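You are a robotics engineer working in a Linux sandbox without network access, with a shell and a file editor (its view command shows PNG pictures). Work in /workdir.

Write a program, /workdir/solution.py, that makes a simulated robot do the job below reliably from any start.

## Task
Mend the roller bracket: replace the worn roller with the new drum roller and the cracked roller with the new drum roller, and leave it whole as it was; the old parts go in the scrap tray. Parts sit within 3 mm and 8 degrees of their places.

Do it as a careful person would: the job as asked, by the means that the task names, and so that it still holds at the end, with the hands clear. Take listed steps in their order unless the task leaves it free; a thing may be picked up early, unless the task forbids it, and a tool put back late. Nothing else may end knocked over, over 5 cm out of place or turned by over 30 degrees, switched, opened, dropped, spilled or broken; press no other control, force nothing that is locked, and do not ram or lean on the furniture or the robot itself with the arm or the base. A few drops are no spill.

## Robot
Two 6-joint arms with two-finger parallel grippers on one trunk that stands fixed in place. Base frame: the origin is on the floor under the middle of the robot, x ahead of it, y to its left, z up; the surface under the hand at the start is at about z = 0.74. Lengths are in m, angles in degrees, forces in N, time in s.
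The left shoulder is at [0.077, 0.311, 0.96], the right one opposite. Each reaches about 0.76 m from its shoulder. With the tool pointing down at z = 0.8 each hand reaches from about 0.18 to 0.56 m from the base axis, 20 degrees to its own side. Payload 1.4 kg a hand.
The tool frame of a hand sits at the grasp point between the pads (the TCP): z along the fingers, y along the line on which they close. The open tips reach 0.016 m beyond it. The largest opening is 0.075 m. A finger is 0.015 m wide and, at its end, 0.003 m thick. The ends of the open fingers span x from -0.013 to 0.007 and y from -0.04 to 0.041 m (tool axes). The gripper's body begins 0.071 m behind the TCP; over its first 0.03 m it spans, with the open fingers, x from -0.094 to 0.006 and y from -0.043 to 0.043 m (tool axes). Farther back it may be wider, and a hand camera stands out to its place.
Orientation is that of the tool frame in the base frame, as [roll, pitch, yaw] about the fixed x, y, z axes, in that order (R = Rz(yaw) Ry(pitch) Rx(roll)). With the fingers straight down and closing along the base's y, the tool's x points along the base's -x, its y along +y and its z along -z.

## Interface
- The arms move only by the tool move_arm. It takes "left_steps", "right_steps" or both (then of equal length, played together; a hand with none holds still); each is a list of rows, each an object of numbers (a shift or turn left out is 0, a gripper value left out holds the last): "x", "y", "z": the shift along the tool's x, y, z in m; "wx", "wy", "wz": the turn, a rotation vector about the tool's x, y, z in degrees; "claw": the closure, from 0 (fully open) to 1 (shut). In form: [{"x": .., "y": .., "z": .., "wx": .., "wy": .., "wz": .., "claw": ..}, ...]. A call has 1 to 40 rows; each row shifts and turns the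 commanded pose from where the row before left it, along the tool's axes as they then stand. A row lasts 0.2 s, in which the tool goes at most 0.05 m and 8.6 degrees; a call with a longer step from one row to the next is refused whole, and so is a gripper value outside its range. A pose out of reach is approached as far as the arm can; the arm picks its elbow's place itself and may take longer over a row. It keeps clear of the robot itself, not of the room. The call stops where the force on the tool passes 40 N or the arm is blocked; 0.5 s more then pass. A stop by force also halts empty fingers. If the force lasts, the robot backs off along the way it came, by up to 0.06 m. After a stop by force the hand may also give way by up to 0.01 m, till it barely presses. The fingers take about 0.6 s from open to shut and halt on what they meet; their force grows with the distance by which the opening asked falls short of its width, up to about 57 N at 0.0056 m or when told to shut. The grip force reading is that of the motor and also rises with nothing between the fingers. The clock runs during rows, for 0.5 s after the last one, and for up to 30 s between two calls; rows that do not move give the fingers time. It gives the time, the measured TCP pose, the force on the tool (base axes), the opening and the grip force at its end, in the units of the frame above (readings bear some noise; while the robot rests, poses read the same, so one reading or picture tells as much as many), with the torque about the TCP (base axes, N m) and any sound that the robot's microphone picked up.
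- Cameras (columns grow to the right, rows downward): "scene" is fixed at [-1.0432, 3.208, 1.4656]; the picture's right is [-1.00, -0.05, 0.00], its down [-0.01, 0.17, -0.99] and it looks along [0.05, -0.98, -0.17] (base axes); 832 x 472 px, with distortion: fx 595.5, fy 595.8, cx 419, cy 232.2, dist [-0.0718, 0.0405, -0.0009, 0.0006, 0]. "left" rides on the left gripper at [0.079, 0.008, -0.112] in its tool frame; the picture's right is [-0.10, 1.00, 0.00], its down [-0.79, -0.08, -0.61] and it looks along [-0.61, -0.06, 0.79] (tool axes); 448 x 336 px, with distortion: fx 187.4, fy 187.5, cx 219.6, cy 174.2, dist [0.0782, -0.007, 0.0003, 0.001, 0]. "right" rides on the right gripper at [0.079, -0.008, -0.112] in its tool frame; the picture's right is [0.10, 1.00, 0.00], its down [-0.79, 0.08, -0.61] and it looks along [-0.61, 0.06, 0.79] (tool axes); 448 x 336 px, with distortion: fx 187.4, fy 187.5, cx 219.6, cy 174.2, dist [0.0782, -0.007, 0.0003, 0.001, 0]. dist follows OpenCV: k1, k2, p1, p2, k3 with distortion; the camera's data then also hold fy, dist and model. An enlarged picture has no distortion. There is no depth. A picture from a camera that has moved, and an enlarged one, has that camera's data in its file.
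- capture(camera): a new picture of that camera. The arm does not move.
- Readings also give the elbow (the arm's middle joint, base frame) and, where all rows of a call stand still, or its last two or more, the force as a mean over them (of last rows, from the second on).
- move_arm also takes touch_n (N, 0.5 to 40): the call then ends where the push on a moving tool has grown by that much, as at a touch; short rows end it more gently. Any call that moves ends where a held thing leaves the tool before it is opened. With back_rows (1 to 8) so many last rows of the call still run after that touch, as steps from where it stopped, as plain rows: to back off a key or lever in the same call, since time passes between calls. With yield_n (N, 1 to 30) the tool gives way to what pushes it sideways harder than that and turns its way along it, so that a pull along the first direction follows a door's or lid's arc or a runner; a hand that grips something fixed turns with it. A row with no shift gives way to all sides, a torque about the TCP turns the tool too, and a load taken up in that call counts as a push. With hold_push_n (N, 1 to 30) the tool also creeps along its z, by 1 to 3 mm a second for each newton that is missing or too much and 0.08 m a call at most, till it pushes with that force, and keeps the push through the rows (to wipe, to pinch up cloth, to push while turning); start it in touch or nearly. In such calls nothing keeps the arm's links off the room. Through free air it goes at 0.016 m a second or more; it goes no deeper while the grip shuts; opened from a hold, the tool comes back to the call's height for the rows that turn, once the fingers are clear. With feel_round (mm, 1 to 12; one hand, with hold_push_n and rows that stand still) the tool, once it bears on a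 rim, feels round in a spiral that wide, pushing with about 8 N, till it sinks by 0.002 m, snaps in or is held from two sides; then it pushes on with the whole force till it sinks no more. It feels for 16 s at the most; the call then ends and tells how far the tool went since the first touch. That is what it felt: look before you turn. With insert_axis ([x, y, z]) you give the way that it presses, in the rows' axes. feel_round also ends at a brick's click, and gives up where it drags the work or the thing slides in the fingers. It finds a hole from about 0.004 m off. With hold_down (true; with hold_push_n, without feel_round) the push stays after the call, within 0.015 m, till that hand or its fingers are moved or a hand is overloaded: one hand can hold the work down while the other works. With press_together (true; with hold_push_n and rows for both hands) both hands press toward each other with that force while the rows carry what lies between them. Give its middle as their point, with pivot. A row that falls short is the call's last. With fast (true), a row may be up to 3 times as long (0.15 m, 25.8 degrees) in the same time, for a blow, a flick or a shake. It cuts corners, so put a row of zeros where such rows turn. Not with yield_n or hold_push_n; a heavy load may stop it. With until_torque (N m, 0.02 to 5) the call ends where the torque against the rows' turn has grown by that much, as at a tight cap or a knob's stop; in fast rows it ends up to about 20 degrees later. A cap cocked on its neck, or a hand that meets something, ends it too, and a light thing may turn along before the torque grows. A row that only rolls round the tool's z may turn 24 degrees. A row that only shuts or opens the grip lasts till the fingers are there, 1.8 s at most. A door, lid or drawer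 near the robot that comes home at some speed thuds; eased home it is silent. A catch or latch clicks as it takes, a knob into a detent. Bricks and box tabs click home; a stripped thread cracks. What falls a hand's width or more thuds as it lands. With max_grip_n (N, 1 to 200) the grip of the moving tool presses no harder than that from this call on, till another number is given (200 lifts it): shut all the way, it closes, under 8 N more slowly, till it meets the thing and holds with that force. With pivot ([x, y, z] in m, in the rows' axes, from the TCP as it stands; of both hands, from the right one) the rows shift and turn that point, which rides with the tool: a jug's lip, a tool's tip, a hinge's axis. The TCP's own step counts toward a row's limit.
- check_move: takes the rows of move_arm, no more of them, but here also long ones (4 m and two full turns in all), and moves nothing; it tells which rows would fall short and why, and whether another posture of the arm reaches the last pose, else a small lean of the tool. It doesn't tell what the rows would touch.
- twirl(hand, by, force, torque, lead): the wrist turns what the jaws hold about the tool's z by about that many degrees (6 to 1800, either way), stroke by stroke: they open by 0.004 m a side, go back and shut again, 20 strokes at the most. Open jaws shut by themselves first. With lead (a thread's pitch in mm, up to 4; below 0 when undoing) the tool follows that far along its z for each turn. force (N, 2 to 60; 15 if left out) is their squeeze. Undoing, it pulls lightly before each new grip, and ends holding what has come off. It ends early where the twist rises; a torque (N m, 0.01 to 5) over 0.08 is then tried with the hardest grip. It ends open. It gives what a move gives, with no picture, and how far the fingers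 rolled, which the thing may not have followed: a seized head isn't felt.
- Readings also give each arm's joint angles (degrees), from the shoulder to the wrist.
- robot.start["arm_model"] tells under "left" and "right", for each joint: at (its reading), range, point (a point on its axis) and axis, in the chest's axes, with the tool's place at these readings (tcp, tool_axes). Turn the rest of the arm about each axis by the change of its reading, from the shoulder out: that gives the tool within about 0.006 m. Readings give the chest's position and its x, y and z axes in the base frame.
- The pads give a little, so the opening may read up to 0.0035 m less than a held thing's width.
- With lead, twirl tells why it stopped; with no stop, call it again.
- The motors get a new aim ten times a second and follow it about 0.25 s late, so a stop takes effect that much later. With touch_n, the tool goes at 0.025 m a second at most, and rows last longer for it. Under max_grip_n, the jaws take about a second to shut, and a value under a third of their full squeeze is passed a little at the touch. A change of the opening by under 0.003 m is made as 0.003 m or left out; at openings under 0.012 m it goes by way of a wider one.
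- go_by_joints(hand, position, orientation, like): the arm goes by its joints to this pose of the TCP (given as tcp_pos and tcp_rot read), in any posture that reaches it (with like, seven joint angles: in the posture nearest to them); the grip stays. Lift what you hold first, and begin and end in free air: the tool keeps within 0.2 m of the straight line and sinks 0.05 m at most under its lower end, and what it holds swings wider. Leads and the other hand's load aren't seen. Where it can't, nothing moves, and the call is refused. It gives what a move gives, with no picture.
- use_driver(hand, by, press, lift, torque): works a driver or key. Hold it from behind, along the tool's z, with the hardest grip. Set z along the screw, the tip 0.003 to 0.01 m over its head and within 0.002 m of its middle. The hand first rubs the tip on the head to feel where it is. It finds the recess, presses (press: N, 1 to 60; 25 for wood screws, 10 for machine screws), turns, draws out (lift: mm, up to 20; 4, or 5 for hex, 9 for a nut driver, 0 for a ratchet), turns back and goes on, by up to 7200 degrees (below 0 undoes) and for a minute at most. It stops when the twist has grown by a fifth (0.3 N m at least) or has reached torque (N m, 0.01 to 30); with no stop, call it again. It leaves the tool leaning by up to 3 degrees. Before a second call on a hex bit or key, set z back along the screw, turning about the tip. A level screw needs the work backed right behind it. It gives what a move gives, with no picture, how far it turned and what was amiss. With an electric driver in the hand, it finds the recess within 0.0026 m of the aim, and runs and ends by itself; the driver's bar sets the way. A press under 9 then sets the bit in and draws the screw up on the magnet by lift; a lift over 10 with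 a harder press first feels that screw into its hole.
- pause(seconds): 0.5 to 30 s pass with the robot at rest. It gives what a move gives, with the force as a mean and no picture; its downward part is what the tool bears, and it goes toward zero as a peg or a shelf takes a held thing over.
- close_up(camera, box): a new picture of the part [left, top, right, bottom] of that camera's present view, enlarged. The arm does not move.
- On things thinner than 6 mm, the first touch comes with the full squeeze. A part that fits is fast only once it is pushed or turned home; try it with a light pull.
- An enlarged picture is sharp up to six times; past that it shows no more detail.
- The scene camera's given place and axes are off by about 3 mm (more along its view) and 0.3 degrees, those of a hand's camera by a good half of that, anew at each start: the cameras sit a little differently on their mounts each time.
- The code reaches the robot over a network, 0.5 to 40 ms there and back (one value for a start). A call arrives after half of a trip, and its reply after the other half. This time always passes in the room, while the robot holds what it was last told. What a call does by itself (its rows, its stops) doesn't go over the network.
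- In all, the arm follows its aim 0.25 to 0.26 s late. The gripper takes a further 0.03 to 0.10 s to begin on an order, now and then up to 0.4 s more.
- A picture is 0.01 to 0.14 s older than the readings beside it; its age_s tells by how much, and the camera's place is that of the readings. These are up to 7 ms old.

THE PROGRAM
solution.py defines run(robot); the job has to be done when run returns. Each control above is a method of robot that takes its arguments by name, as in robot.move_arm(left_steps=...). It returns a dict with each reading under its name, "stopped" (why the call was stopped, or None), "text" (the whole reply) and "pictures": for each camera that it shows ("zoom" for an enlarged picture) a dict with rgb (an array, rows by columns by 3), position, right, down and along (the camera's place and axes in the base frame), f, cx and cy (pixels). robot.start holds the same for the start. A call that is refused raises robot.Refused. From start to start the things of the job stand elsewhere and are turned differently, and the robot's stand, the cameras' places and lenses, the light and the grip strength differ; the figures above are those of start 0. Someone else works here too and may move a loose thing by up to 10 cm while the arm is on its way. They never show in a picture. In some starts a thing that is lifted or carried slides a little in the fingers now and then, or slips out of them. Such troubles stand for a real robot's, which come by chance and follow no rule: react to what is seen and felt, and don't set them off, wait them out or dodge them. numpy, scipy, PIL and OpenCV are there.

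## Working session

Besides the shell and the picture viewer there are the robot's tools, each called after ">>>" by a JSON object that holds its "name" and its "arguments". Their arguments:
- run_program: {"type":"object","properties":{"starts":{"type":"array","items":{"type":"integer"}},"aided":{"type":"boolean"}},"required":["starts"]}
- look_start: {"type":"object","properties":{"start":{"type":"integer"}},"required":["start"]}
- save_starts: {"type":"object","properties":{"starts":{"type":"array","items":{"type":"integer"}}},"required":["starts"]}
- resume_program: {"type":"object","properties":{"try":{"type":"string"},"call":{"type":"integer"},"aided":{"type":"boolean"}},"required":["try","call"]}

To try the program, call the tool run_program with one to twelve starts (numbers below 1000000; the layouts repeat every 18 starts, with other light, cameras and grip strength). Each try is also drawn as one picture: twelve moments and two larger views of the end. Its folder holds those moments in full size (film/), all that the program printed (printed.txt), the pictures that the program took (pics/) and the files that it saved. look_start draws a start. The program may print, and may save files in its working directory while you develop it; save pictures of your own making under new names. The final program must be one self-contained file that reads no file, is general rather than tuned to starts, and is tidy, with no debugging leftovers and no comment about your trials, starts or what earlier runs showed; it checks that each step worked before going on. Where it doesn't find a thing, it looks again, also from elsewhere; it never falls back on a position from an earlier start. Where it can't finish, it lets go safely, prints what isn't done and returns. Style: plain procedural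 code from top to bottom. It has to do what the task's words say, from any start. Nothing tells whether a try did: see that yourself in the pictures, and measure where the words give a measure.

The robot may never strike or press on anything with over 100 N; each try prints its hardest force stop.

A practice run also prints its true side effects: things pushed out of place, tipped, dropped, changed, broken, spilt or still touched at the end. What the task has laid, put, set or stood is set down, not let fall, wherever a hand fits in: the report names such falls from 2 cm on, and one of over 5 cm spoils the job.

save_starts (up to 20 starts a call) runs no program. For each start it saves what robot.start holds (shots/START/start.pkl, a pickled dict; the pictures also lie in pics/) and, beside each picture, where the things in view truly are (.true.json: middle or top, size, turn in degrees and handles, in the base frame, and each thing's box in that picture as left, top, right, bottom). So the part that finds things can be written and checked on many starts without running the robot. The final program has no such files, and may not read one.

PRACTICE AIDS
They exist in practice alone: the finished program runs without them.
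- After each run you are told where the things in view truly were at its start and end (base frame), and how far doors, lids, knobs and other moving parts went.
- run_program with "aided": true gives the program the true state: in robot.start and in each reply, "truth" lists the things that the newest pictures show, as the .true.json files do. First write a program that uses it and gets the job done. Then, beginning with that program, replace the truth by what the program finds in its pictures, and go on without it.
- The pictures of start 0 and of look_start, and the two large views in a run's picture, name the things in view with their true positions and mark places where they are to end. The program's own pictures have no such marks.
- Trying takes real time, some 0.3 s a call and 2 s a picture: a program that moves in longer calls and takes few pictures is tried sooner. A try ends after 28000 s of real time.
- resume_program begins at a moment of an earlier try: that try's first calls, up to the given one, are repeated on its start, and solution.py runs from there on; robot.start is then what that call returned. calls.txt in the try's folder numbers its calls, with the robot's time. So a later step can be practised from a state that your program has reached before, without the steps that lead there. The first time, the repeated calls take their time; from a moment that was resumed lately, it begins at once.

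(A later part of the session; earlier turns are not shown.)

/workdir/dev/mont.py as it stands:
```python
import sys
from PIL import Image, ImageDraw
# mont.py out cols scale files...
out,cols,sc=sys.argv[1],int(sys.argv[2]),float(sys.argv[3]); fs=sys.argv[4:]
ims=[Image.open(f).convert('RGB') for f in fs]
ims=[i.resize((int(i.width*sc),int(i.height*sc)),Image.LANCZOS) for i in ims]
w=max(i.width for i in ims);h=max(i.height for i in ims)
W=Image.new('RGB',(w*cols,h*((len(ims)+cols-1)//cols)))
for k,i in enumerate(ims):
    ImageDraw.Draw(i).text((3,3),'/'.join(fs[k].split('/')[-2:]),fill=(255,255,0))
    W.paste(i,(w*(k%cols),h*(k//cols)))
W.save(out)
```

>>> {"name": "run_program", "arguments": {"starts": [91,92,94,97,100,101,102,103,104,105,106,107]}}

```text
start 91: the program ran to its end; ended at 701 s after 450 calls; force stops 0; side effects: none; picture: runs/036_start91/film.png
truly, at the start (base frame, m): roller bracket middle [0.479, 0.143, 0.777], turned -114.0 degrees; drum roller middle [0.548, 0.405, 0.761], turned -90.0 degrees; brass spacer middle [0.543, 0.251, 0.798], turned -114.0 degrees; idler pulley middle [0.464, 0.15, 0.778], turned -114.0 degrees; brass spacer middle [0.464, 0.15, 0.798], turned -114.0 degrees; drum roller middle [0.642, 0.405, 0.761], turned -90.0 degrees; brass spacer middle [0.441, 0.023, 0.798], turned -114.0 degrees; roller clip middle [0.546, 0.25, 0.807], turned -114.0 degrees; roller clip middle [0.468, 0.148, 0.807], turned -114.0 degrees; roller clip middle [0.444, 0.022, 0.807], turned -114.0 degrees; worn roller middle [0.543, 0.251, 0.778], turned -114.0 degrees; cracked roller middle [0.441, 0.023, 0.778], turned -114.0 degrees; scrap top [0.616, -0.175, 0.744], turned -95.0 degrees; blue thread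 cone middle [0.395, -0.071, 0.627], turned -90.0 degrees; scrap tray middle [0.616, -0.175, 0.755], turned -95.0 degrees; cone holder middle [0.395, -0.159, 0.594], turned -90.0 degrees
truly, at the end (base frame, m): roller bracket middle [0.476, 0.144, 0.777], turned -113.0 degrees; drum roller middle [0.539, 0.253, 0.778], turned -103.0 degrees; brass spacer middle [0.539, 0.253, 0.798], turned -111.0 degrees; idler pulley middle [0.462, 0.15, 0.778], turned -114.0 degrees; brass spacer middle [0.462, 0.15, 0.798], turned -114.0 degrees; drum roller middle [0.441, 0.024, 0.778], turned -132.0 degrees; brass spacer middle [0.44, 0.024, 0.798], turned -109.0 degrees; roller clip middle [0.542, 0.252, 0.807], turned -112.0 degrees; roller clip middle [0.465, 0.149, 0.807], turned -113.0 degrees; roller clip middle [0.443, 0.022, 0.807], turned -113.0 degrees; worn roller middle [0.63, -0.173, 0.761], turned 170.0 degrees; cracked roller middle [0.552, -0.168, 0.761], turned -131.0 degrees; scrap top [0.616, -0.175, 0.744], turned -95.0 degrees; blue thread cone middle [0.395, -0.071, 0.627], turned -90.0 degrees; scrap tray middle [0.616, -0.175, 0.755], turned -95.0 degrees; cone holder middle [0.395, -0.159, 0.594], turned -90.0 degrees

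start 92: the program ran to its end; ended at 696 s after 461 calls; force stops 0; side effects: none; picture: runs/036_start92/film.png
truly, at the start (base frame, m): roller bracket middle [0.477, 0.026, 0.777], turned -81.0 degrees; drum roller middle [0.555, 0.31, 0.761], turned -88.0 degrees; brass spacer middle [0.471, 0.151, 0.798], turned -81.0 degrees; idler pulley middle [0.462, 0.023, 0.778], turned -81.0 degrees; brass spacer middle [0.462, 0.023, 0.798], turned -81.0 degrees; drum roller middle [0.649, 0.313, 0.761], turned -88.0 degrees; brass spacer middle [0.511, -0.096, 0.798], turned -81.0 degrees; roller clip middle [0.475, 0.152, 0.807], turned -81.0 degrees; roller clip middle [0.465, 0.024, 0.807], turned -81.0 degrees; roller clip middle [0.515, -0.095, 0.807], turned -81.0 degrees; worn roller middle [0.471, 0.151, 0.778], turned -81.0 degrees; cracked roller middle [0.511, -0.096, 0.778], turned -81.0 degrees; scrap top [0.595, -0.26, 0.744], turned -87.0 degrees; scrap tray middle [0.595, -0.26, 0.755], turned -87.0 degrees; spares tray middle [0.602, 0.312, 0.746], turned -88.0 degrees
truly, at the end (base frame, m): roller bracket middle [0.477, 0.025, 0.777], turned -81.0 degrees; drum roller middle [0.471, 0.151, 0.778], turned -107.0 degrees; brass spacer middle [0.472, 0.151, 0.798], turned -83.0 degrees; idler pulley middle [0.461, 0.023, 0.778], turned -81.0 degrees; brass spacer middle [0.461, 0.023, 0.798], turned -81.0 degrees; thrust washer middle [0.511, -0.096, 0.759], turned -82.0 degrees; drum roller middle [0.511, -0.096, 0.778], turned -138.0 degrees; brass spacer middle [0.51, -0.096, 0.798], turned -71.0 degrees; roller clip middle [0.475, 0.151, 0.807], turned -81.0 degrees; roller clip middle [0.465, 0.023, 0.807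], turned -81.0 degrees; roller clip middle [0.514, -0.095, 0.807], turned -79.0 degrees; worn roller middle [0.607, -0.25, 0.761], turned -112.0 degrees; cracked roller middle [0.529, -0.262, 0.761], turned -103.0 degrees; scrap top [0.595, -0.26, 0.744], turned -87.0 degrees; scrap tray middle [0.595, -0.26, 0.755], turned -87.0 degrees; spares tray middle [0.602, 0.312, 0.746], turned -88.0 degrees

start 94: the program ran to its end; ended at 825 s after 533 calls; force stops 0; side effects: none; picture: runs/036_start94/film.png
truly, at the start (base frame, m): roller bracket middle [0.474, 0.112, 0.777], turned -39.0 degrees; drum roller middle [0.558, 0.359, 0.761], turned -86.0 degrees; brass spacer middle [0.387, 0.203, 0.798], turned -39.0 degrees; idler pulley middle [0.464, 0.1, 0.778], turned -39.0 degrees; brass spacer middle [0.464, 0.1, 0.798], turned -39.0 degrees; drum roller middle [0.652, 0.365, 0.761], turned -86.0 degrees; roller clip middle [0.389, 0.205, 0.807], turned -39.0 degrees; roller clip middle [0.466, 0.103, 0.807], turned -39.0 degrees; worn roller middle [0.387, 0.203, 0.778], turned -39.0 degrees; cracked roller middle [0.58, 0.044, 0.778], turned -39.0 degrees; scrap top [0.592, -0.249, 0.744], turned -94.0 degrees; spares tray middle [0.605, 0.362, 0.746], turned -86.0 degrees; scrap tray middle [0.592, -0.249, 0.755], turned -94.0 degrees
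truly, at the end (base frame, m): roller bracket middle [0.474, 0.112, 0.777], turned -39.0 degrees; drum roller middle [0.386, 0.202, 0.778], turned -86.0 degrees; brass spacer middle [0.387, 0.202, 0.798], turned -22.0 degrees; idler pulley middle [0.464, 0.1, 0.778], turned -39.0 degrees; brass spacer middle [0.464, 0.1, 0.798], turned -39.0 degrees; drum roller middle [0.58, 0.044, 0.778], turned -147.0 degrees; brass spacer middle [0.581, 0.044, 0.798], turned -74.0 degrees; roller clip middle [0.389, 0.205, 0.807], turned -38.0 degrees; roller clip middle [0.466, 0.102, 0.807], turned -39.0 degrees; roller clip middle [0.582, 0.047, 0.807], turned -39.0 degrees; worn roller middle [0.615, -0.258, 0.761], turned -149.0 degrees; cracked roller middle [0.541, -0.244, 0.761], turned -60.0 degrees; scrap top [0.592, -0.249, 0.744], turned -94.0 degrees; scrap tray middle [0.592, -0.249, 0.755], turned -94.0 degrees; spares tray middle [0.605, 0.362, 0.746], turned -86.0 degrees

start 97: the program ran to its end; ended at 701 s after 460 calls; force stops 0; side effects: none; picture: runs/036_start97/film.png
truly, at the start (base frame, m): roller bracket middle [0.511, 0.029, 0.777], turned -92.0 degrees; drum roller middle [0.448, 0.305, 0.761], turned -90.0 degrees; brass spacer middle [0.53, 0.153, 0.798], turned -92.0 degrees; idler pulley middle [0.495, 0.029, 0.778], turned -92.0 degrees; brass spacer middle [0.495, 0.029, 0.798], turned -92.0 degrees; drum roller middle [0.542, 0.305, 0.761], turned -90.0 degrees; brass spacer middle [0.521, -0.097, 0.798], turned -92.0 degrees; roller clip middle [0.533, 0.153, 0.807], turned -92.0 degrees; roller clip middle [0.499, 0.029, 0.807], turned -92.0 degrees; roller clip middle [0.524, -0.097, 0.807], turned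 -92.0 degrees; worn roller middle [0.53, 0.153, 0.778], turned -92.0 degrees; cracked roller middle [0.521, -0.097, 0.778], turned -92.0 degrees; scrap top [0.498, -0.263, 0.744], turned -92.0 degrees; scrap tray middle [0.498, -0.263, 0.755], turned -92.0 degrees; spares tray middle [0.495, 0.305, 0.746], turned -90.0 degrees
truly, at the end (base frame, m): roller bracket middle [0.51, 0.029, 0.777], turned -92.0 degrees; drum roller middle [0.529, 0.153, 0.778], turned -123.0 degrees; brass spacer middle [0.529, 0.153, 0.798], turned -101.0 degrees; idler pulley middle [0.495, 0.03, 0.778], turned -92.0 degrees; brass spacer middle [0.495, 0.029, 0.798], turned -92.0 degrees; drum roller middle [0.521, -0.096, 0.778], turned -175.0 degrees; brass spacer middle [0.52, -0.096, 0.798], turned -90.0 degrees; roller clip middle [0.533, 0.153, 0.807], turned -93.0 degrees; roller clip middle [0.498, 0.029, 0.807], turned -92.0 degrees; roller clip middle [0.524, -0.097, 0.807], turned -91.0 degrees; worn roller middle [0.541, -0.261, 0.761], turned -178.0 degrees; cracked roller middle [0.455, -0.262, 0.761], turned -116.0 degrees; scrap top [0.498, -0.263, 0.744], turned -92.0 degrees; scrap tray middle [0.498, -0.263, 0.755], turned -92.0 degrees; spares tray middle [0.495, 0.305, 0.746], turned -90.0 degrees

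start 100: the program ran to its end; ended at 701 s after 471 calls; force stops 0; side effects: none; picture: runs/036_start100/film.png
truly, at the start (base frame, m): roller bracket middle [0.462, 0.199, 0.777], turned -100.0 degrees; drum roller middle [0.448, 0.455, 0.761], turned -90.0 degrees; brass spacer middle [0.498, 0.32, 0.798], turned -100.0 degrees; idler pulley middle [0.447, 0.202, 0.778], turned -100.0 degrees; brass spacer middle [0.447, 0.202, 0.798], turned -100.0 degrees; drum roller middle [0.542, 0.455, 0.761], turned -90.0 degrees; brass spacer middle [0.455, 0.073, 0.798], turned -100.0 degrees; roller clip middle [0.502, 0.319, 0.807], turned -100.0 degrees; roller clip middle [0.45, 0.201, 0.807], turned -100.0 degrees; roller clip middle [0.458, 0.073, 0.807], turned -100.0 degrees; worn roller middle [0.498, 0.32, 0.778], turned -100.0 degrees; cracked roller middle [0.455, 0.073, 0.778], turned -100.0 degrees; scrap top [0.497, -0.129, 0.744], turned -98.0 degrees; scrap tray middle [0.497, -0.129, 0.755], turned -98.0 degrees; spares tray middle [0.495, 0.455, 0.746], turned -90.0 degrees; teal towel middle [0.493, -0.363, 0.76], its own corners [[0.414, -0.38, 0.743], [0.519, -0.287, 0.744], [0.629, -0.386, 0.743], [0.43, -0.462, 0.745]], 31% lying open
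truly, at the end (base frame, m): roller bracket middle [0.462, 0.199, 0.777], turned -100.0 degrees; drum roller middle [0.498, 0.319, 0.778], turned -110.0 degrees; brass spacer middle [0.499, 0.319, 0.798], turned -102.0 degrees; idler pulley middle [0.447, 0.202, 0.778], turned -100.0 degrees; brass spacer middle [0.447, 0.202, 0.798], turned -100.0 degrees; drum roller middle [0.455, 0.073, 0.778], turned -140.0 degrees; brass spacer middle [0.454, 0.074, 0.798], turned -102.0 degrees; roller clip middle [0.502, 0.319, 0.807], turned -99.0 degrees; roller clip middle [0.45, 0.201, 0.807], turned -100.0 degrees; roller clip middle [0.458, 0.073, 0.807], turned -101.0 degrees; worn roller middle [0.528, -0.13, 0.761], turned -160.0 degrees; cracked roller middle [0.446, -0.121, 0.761], turned -114.0 degrees; scrap top [0.498, -0.129, 0.744], turned -98.0 degrees; scrap tray middle [0.498, -0.129, 0.755], turned -98.0 degrees; spares tray middle [0.495, 0.455, 0.746], turned -90.0 degrees; teal towel middle [0.493, -0.363, 0.76], its own corners [[0.414, -0.38, 0.743], [0.519, -0.287, 0.744], [0.629, -0.386, 0.743], [0.43, -0.462, 0.745]], 31% lying open

start 101: the program ran to its end; ended at 743 s after 485 calls; force stops 0; side effects: none; picture: runs/036_start101/film.png
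truly, at the start (base frame, m): roller bracket middle [0.356, 0.092, 0.777], turned -99.0 degrees; drum roller middle [0.447, 0.357, 0.761], turned -92.0 degrees; brass spacer middle [0.389, 0.213, 0.798], turned -99.0 degrees; idler pulley middle [0.341, 0.094, 0.778], turned -99.0 degrees; brass spacer middle [0.341, 0.094, 0.798], turned -99.0 degrees; drum roller middle [0.54, 0.353, 0.761], turned -92.0 degrees; brass spacer middle [0.352, -0.034, 0.798], turned -99.0 degrees; roller clip middle [0.393, 0.213, 0.807], turned -99.0 degrees; roller clip middle [0.344, 0.094, 0.807], turned -99.0 degrees; roller clip middle [0.355, -0.034, 0.807], turned -99.0 degrees; worn roller middle [0.389, 0.213, 0.778], turned -99.0 degrees; cracked roller middle [0.352, -0.034, 0.778], turned -99.0 degrees; scrap top [0.492, -0.222, 0.744], turned -83.0 degrees; scrap tray middle [0.492, -0.222, 0.755], turned -83.0 degrees; spares tray middle [0.493, 0.355, 0.746], turned -92.0 degrees; cone tray middle [0.385, -0.165, 0.581], turned -90.0 degrees
truly, at the end (base frame, m): roller bracket middle [0.356, 0.092, 0.777], turned -99.0 degrees; drum roller middle [0.39, 0.213, 0.778], turned -120.0 degrees; brass spacer middle [0.39, 0.214, 0.798], turned -97.0 degrees; idler pulley middle [0.341, 0.094, 0.778], turned -99.0 degrees; brass spacer middle [0.341, 0.094, 0.798], turned -99.0 degrees; drum roller middle [0.352, -0.034, 0.778], turned -128.0 degrees; brass spacer middle [0.352, -0.034, 0.798], turned -108.0 degrees; roller clip middle [0.393, 0.213, 0.807], turned -99.0 degrees; roller clip middle [0.344, 0.094, 0.807], turned -99.0 degrees; roller clip middle [0.355, -0.034, 0.807], turned -98.0 degrees; worn roller middle [0.529, -0.223, 0.761], turned -171.0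 degrees; cracked roller middle [0.441, -0.233, 0.761], turned -122.0 degrees; scrap top [0.492, -0.222, 0.744], turned -83.0 degrees; scrap tray middle [0.492, -0.222, 0.755], turned -83.0 degrees; spares tray middle [0.493, 0.355, 0.746], turned -92.0 degrees; cone tray middle [0.385, -0.165, 0.581], turned -90.0 degrees

start 102: the program ran to its end; ended at 701 s after 469 calls; force stops 0; side effects: none; picture: runs/036_start102/film.png
truly, at the start (base frame, m): roller bracket middle [0.39, 0.082, 0.777], turned -96.0 degrees; drum roller middle [0.451, 0.362, 0.761], turned -85.0 degrees; brass spacer middle [0.418, 0.204, 0.798], turned -96.0 degrees; idler pulley middle [0.375, 0.083, 0.778], turned -96.0 degrees; brass spacer middle [0.375, 0.083, 0.798], turned -96.0 degrees; drum roller middle [0.545, 0.37, 0.761], turned -85.0 degrees; brass spacer middle [0.392, -0.044, 0.798], turned -96.0 degrees; roller clip middle [0.422, 0.204, 0.807], turned -96.0 degrees; roller clip middle [0.378, 0.083, 0.807], turned -96.0 degrees; roller clip middle [0.395, -0.045, 0.807], turned -96.0 degrees; worn roller middle [0.418, 0.204, 0.778], turned -96.0 degrees; cracked roller middle [0.392, -0.044, 0.778], turned -96.0 degrees; scrap top [0.492, -0.241, 0.744], turned -98.0 degrees; teal towel middle [0.493, -0.463, 0.76], its own corners [[0.414, -0.48, 0.743], [0.518, -0.387, 0.744], [0.629, -0.487, 0.743], [0.43, -0.562, 0.745]], 31% lying open; scrap tray middle [0.492, -0.241, 0.755], turned -98.0 degrees; spares tray middle [0.498, 0.366, 0.746], turned -85.0 degrees
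truly, at the end (base frame, m): roller bracket middle [0.391, 0.081, 0.777], turned -96.0 degrees; drum roller middle [0.419, 0.204, 0.778], turned -112.0 degrees; brass spacer middle [0.418, 0.204, 0.798], turned -96.0 degrees; idler pulley middle [0.375, 0.083, 0.778], turned -96.0 degrees; brass spacer middle [0.375, 0.083, 0.798], turned -96.0 degrees; thrust washer middle [0.392, -0.044, 0.759], turned -96.0 degrees; drum roller middle [0.392, -0.044, 0.778], turned -132.0 degrees; brass spacer middle [0.392, -0.045, 0.798], turned -99.0 degrees; roller clip middle [0.422, 0.204, 0.807], turned -97.0 degrees; roller clip middle [0.379, 0.083, 0.807], turned -96.0 degrees; roller clip middle [0.395, -0.045, 0.807], turned -95.0 degrees; worn roller middle [0.526, -0.254, 0.761], turned -174.0 degrees; cracked roller middle [0.445, -0.24, 0.761], turned -109.0 degrees; scrap top [0.492, -0.241, 0.744], turned -98.0 degrees; scrap tray middle [0.492, -0.241, 0.755], turned -98.0 degrees; spares tray middle [0.498, 0.366, 0.746], turned -85.0 degrees

start 103: the program ran to its end; ended at 787 s after 515 calls; force stops 0; side effects: none; picture: runs/036_start103/film.png
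truly, at the start (base frame, m): roller bracket middle [0.433, 0.086, 0.777], turned -86.0 degrees; drum roller middle [0.444, 0.342, 0.761], turned -91.0 degrees; brass spacer middle [0.439, 0.211, 0.798], turned -86.0 degrees; idler pulley middle [0.418, 0.085, 0.778], turned -86.0 degrees; brass spacer middle [0.418, 0.085, 0.798], turned -86.0 degrees; drum roller middle [0.538, 0.34, 0.761], turned -91.0 degrees; brass spacer middle [0.456, -0.038, 0.798], turned -86.0 degrees; roller clip middle [0.442, 0.212, 0.807], turned -86.0 degrees; roller clip middle [0.421, 0.085, 0.807], turned -86.0 degrees; roller clip middle [0.46, -0.038, 0.807], turned -86.0 degrees; worn roller middle [0.439, 0.211, 0.778], turned -86.0 degrees; cracked roller middle [0.456, -0.038, 0.778], turned -86.0 degrees; scrap top [0.527, -0.237, 0.744], turned -100.0 degrees; scrap tray middle [0.527, -0.237, 0.755], turned -100.0 degrees; spares tray middle [0.491, 0.341, 0.746], turned -91.0 degrees; teal towel middle [0.493, -0.463, 0.76], its own corners [[0.414, -0.48, 0.743], [0.519, -0.387, 0.744], [0.629, -0.486, 0.743], [0.43, -0.562, 0.745]], 31% lying open
truly, at the end (base frame, m): roller bracket middle [0.433, 0.086, 0.777], turned -86.0 degrees; drum roller middle [0.439, 0.211, 0.778], turned -119.0 degrees; brass spacer middle [0.439, 0.212, 0.798], turned -80.0 degrees; idler pulley middle [0.418, 0.085, 0.778], turned -87.0 degrees; brass spacer middle [0.418, 0.084, 0.798], turned -87.0 degrees; thrust washer middle [0.456, -0.038, 0.759], turned -84.0 degrees; drum roller middle [0.457, -0.038, 0.778], turned -139.0 degrees; brass spacer middle [0.457, -0.038, 0.798], turned -80.0 degrees; roller clip middle [0.442, 0.212, 0.807], turned -87.0 degrees; roller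 clip middle [0.421, 0.085, 0.807], turned -86.0 degrees; roller clip middle [0.46, -0.038, 0.807], turned -85.0 degrees; worn roller middle [0.57, -0.247, 0.761], turned -156.0 degrees; cracked roller middle [0.486, -0.233, 0.761], turned -106.0 degrees; scrap top [0.527, -0.237, 0.744], turned -100.0 degrees; scrap tray middle [0.527, -0.237, 0.755], turned -100.0 degrees; spares tray middle [0.491, 0.341, 0.746], turned -91.0 degrees
Trying again: the worn roller is not where it was.

start 104: the program ran to its end; ended at 823 s after 525 calls; force stops 0; side effects: none; picture: runs/036_start104/film.png
truly, at the start (base frame, m): roller bracket middle [0.481, 0.074, 0.777], turned -88.0 degrees; drum roller middle [0.451, 0.337, 0.761], turned -89.0 degrees; brass spacer middle [0.49, 0.2, 0.798], turned -88.0 degrees; idler pulley middle [0.466, 0.074, 0.778], turned -88.0 degrees; brass spacer middle [0.466, 0.074, 0.798], turned -88.0 degrees; drum roller middle [0.545, 0.338, 0.761], turned -89.0 degrees; brass spacer middle [0.501, -0.05, 0.798], turned -88.0 degrees; roller clip middle [0.494, 0.2, 0.807], turned -88.0 degrees; roller clip middle [0.469, 0.074, 0.807], turned -88.0 degrees; roller clip middle [0.504, -0.05, 0.807], turned -88.0 degrees; worn roller middle [0.49, 0.2, 0.778], turned -88.0 degrees; cracked roller middle [0.501, -0.05, 0.778], turned -88.0 degrees; teal towel middle [0.493, -0.463, 0.76], its own corners [[0.414, -0.48, 0.743], [0.518, -0.387, 0.744], [0.629, -0.487, 0.743], [0.43, -0.562, 0.745]], 31% lying open; spares tray middle [0.498, 0.337, 0.746], turned -89.0 degrees; folded blue t-shirt middle [0.384, 0.529, 0.613], turned -89.0 degrees; folded green t-shirt middle [0.388, 0.533, 0.593], turned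 -91.0 degrees
truly, at the end (base frame, m): roller bracket middle [0.479, 0.074, 0.777], turned -88.0 degrees; drum roller middle [0.488, 0.2, 0.778], turned -106.0 degrees; brass spacer middle [0.488, 0.2, 0.798], turned -88.0 degrees; idler pulley middle [0.463, 0.074, 0.778], turned -88.0 degrees; brass spacer middle [0.463, 0.074, 0.798], turned -88.0 degrees; thrust washer middle [0.499, -0.05, 0.759], turned -89.0 degrees; drum roller middle [0.499, -0.05, 0.778], turned -125.0 degrees; brass spacer middle [0.499, -0.05, 0.798], turned -85.0 degrees; roller clip middle [0.492, 0.2, 0.807], turned -89.0 degrees; roller clip middle [0.467, 0.074, 0.807], turned -88.0 degrees; roller clip middle [0.502, -0.05, 0.807], turned -87.0 degrees; worn roller middle [0.603, -0.237, 0.761], turned -153.0 degrees; cracked roller middle [0.523, -0.233, 0.761], turned -110.0 degrees; scrap top [0.577, -0.236, 0.744], turned -93.0 degrees; spares tray middle [0.498, 0.337, 0.746], turned -89.0 degrees; blue thread cone middle [0.295, -0.121, 0.627], turned -90.0 degrees
Trying again: the worn roller is not where it was.

start 105: the program ran to its end; ended at 680 s after 456 calls; force stops 0; side effects: none; picture: runs/036_start105/film.png
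truly, at the start (base frame, m): roller bracket middle [0.413, 0.017, 0.777], turned -85.0 degrees; drum roller middle [0.448, 0.305, 0.761], turned -90.0 degrees; brass spacer middle [0.418, 0.143, 0.798], turned -85.0 degrees; idler pulley middle [0.398, 0.016, 0.778], turned -85.0 degrees; brass spacer middle [0.398, 0.016, 0.798], turned -85.0 degrees; drum roller middle [0.542, 0.305, 0.761], turned -90.0 degrees; brass spacer middle [0.438, -0.106, 0.798], turned -85.0 degrees; roller clip middle [0.421, 0.143, 0.807], turned -85.0 degrees; roller clip middle [0.401, 0.016, 0.807], turned -85.0 degrees; roller clip middle [0.441, -0.106, 0.807], turned -85.0 degrees; worn roller middle [0.418, 0.143, 0.778], turned -85.0 degrees; cracked roller middle [0.438, -0.106, 0.778], turned -85.0 degrees; scrap top [0.495, -0.25, 0.744], turned -90.0 degrees; scrap tray middle [0.495, -0.25, 0.755], turned -90.0 degrees; spares tray middle [0.495, 0.305, 0.746], turned -90.0 degrees
truly, at the end (base frame, m): roller bracket middle [0.412, 0.017, 0.777], turned -86.0 degrees; drum roller middle [0.417, 0.142, 0.778], turned -106.0 degrees; brass spacer middle [0.417, 0.142, 0.798], turned -87.0 degrees; idler pulley middle [0.397, 0.015, 0.778], turned -85.0 degrees; brass spacer middle [0.396, 0.015, 0.798], turned -85.0 degrees; thrust washer middle [0.436, -0.107, 0.759], turned -84.0 degrees; drum roller middle [0.436, -0.107, 0.778], turned -127.0 degrees; brass spacer middle [0.435, -0.107, 0.798], turned -84.0 degrees; roller clip middle [0.421, 0.143, 0.807], turned -87.0 degrees; roller clip middle [0.4, 0.016, 0.807], turned -86.0 degrees; roller clip middle [0.439, -0.107, 0.807], turned -85.0 degrees; worn roller middle [0.535, -0.251, 0.761], turned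 -130.0 degrees; cracked roller middle [0.445, -0.251, 0.761], turned -99.0 degrees; scrap top [0.495, -0.25, 0.744], turned -90.0 degrees; scrap tray middle [0.495, -0.25, 0.755], turned -90.0 degrees; spares tray middle [0.495, 0.305, 0.746], turned -90.0 degrees

start 106: the program ran to its end; ended at 696 s after 459 calls; force stops 0; side effects: none; picture: runs/036_start106/film.png
truly, at the start (base frame, m): roller bracket middle [0.425, 0.095, 0.777], turned -68.0 degrees; drum roller middle [0.444, 0.361, 0.761], turned -93.0 degrees; brass spacer middle [0.392, 0.217, 0.798], turned -68.0 degrees; idler pulley middle [0.411, 0.089, 0.778], turned -68.0 degrees; brass spacer middle [0.411, 0.089, 0.798], turned -68.0 degrees; drum roller middle [0.538, 0.356, 0.761], turned -93.0 degrees; brass spacer middle [0.485, -0.015, 0.798], turned -68.0 degrees; roller clip middle [0.396, 0.218, 0.807], turned -68.0 degrees; roller clip middle [0.414, 0.091, 0.807], turned -68.0 degrees; roller clip middle [0.489, -0.014, 0.807], turned -68.0 degrees; worn roller middle [0.392, 0.217, 0.778], turned -68.0 degrees; cracked roller middle [0.485, -0.015, 0.778], turned -68.0 degrees; scrap top [0.495, -0.2, 0.744], turned -90.0 degrees; teal towel middle [0.493, -0.463, 0.76], its own corners [[0.414, -0.48, 0.743], [0.519, -0.387, 0.744], [0.629, -0.486, 0.743], [0.43, -0.562, 0.745]], 31% lying open; scrap tray middle [0.495, -0.2, 0.755], turned -90.0 degrees; spares tray middle [0.491, 0.359, 0.746], turned -93.0 degrees
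truly, at the end (base frame, m): roller bracket middle [0.425, 0.095, 0.777], turned -68.0 degrees; drum roller middle [0.392, 0.216, 0.778], turned -111.0 degrees; brass spacer middle [0.392, 0.216, 0.798], turned -68.0 degrees; idler pulley middle [0.411, 0.089, 0.778], turned -68.0 degrees; brass spacer middle [0.411, 0.089, 0.798], turned -68.0 degrees; thrust washer middle [0.485, -0.016, 0.759], turned -69.0 degrees; drum roller middle [0.484, -0.016, 0.778], turned -122.0 degrees; brass spacer middle [0.485, -0.016, 0.798], turned -71.0 degrees; roller clip middle [0.395, 0.218, 0.807], turned -69.0 degrees; roller clip middle [0.414, 0.09, 0.807], turned -68.0 degrees; roller clip middle [0.488, -0.014, 0.807], turned -67.0 degrees; worn roller middle [0.534, -0.202, 0.761], turned -140.0 degrees; cracked roller middle [0.452, -0.199, 0.761], turned -80.0 degrees; scrap top [0.495, -0.2, 0.744], turned -90.0 degrees; scrap tray middle [0.495, -0.2, 0.755], turned -90.0 degrees; spares tray middle [0.491, 0.359, 0.746], turned -93.0 degrees

start 107: the program ran to its end; ended at 684 s after 460 calls; force stops 0; side effects: none; picture: runs/036_start107/film.png
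truly, at the start (base frame, m): roller bracket middle [0.447, 0.079, 0.777], turned -116.0 degrees; drum roller middle [0.454, 0.345, 0.761], turned -86.0 degrees; brass spacer middle [0.515, 0.185, 0.798], turned -116.0 degrees; idler pulley middle [0.433, 0.086, 0.778], turned -116.0 degrees; brass spacer middle [0.433, 0.086, 0.798], turned -116.0 degrees; drum roller middle [0.548, 0.352, 0.761], turned -86.0 degrees; brass spacer middle [0.405, -0.04, 0.798], turned -116.0 degrees; roller clip middle [0.518, 0.183, 0.807], turned -116.0 degrees; roller clip middle [0.436, 0.084, 0.807], turned -116.0 degrees; roller clip middle [0.408, -0.041, 0.807], turned -116.0 degrees; worn roller middle [0.515, 0.185, 0.778], turned -116.0 degrees; cracked roller middle [0.405, -0.04, 0.778], turned -116.0 degrees; scrap top [0.493, -0.236, 0.744], turned -87.0 degrees; scrap tray middle [0.493, -0.236, 0.755], turned -87.0 degrees; spares tray middle [0.501, 0.348, 0.746], turned -86.0 degrees
truly, at the end (base frame, m): roller bracket middle [0.447, 0.079, 0.777], turned -116.0 degrees; drum roller middle [0.516, 0.185, 0.778], turned -94.0 degrees; brass spacer middle [0.515, 0.185, 0.798], turned -125.0 degrees; idler pulley middle [0.433, 0.086, 0.778], turned -117.0 degrees; brass spacer middle [0.433, 0.086, 0.798], turned -117.0 degrees; thrust washer middle [0.405, -0.04, 0.759], turned -116.0 degrees; drum roller middle [0.405, -0.039, 0.778], turned -124.0 degrees; brass spacer middle [0.405, -0.04, 0.798], turned -114.0 degrees; roller clip middle [0.519, 0.183, 0.807], turned -116.0 degrees; roller clip middle [0.436, 0.084, 0.807], turned -116.0 degrees; roller clip middle [0.408, -0.041, 0.807], turned -117.0 degrees; worn roller middle [0.537, -0.235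, 0.761], turned 173.0 degrees; cracked roller middle [0.455, -0.238, 0.761], turned -99.0 degrees; scrap top [0.493, -0.236, 0.744], turned -87.0 degrees; scrap tray middle [0.493, -0.236, 0.755], turned -87.0 degrees; spares tray middle [0.501, 0.349, 0.746], turned -86.0 degrees
```

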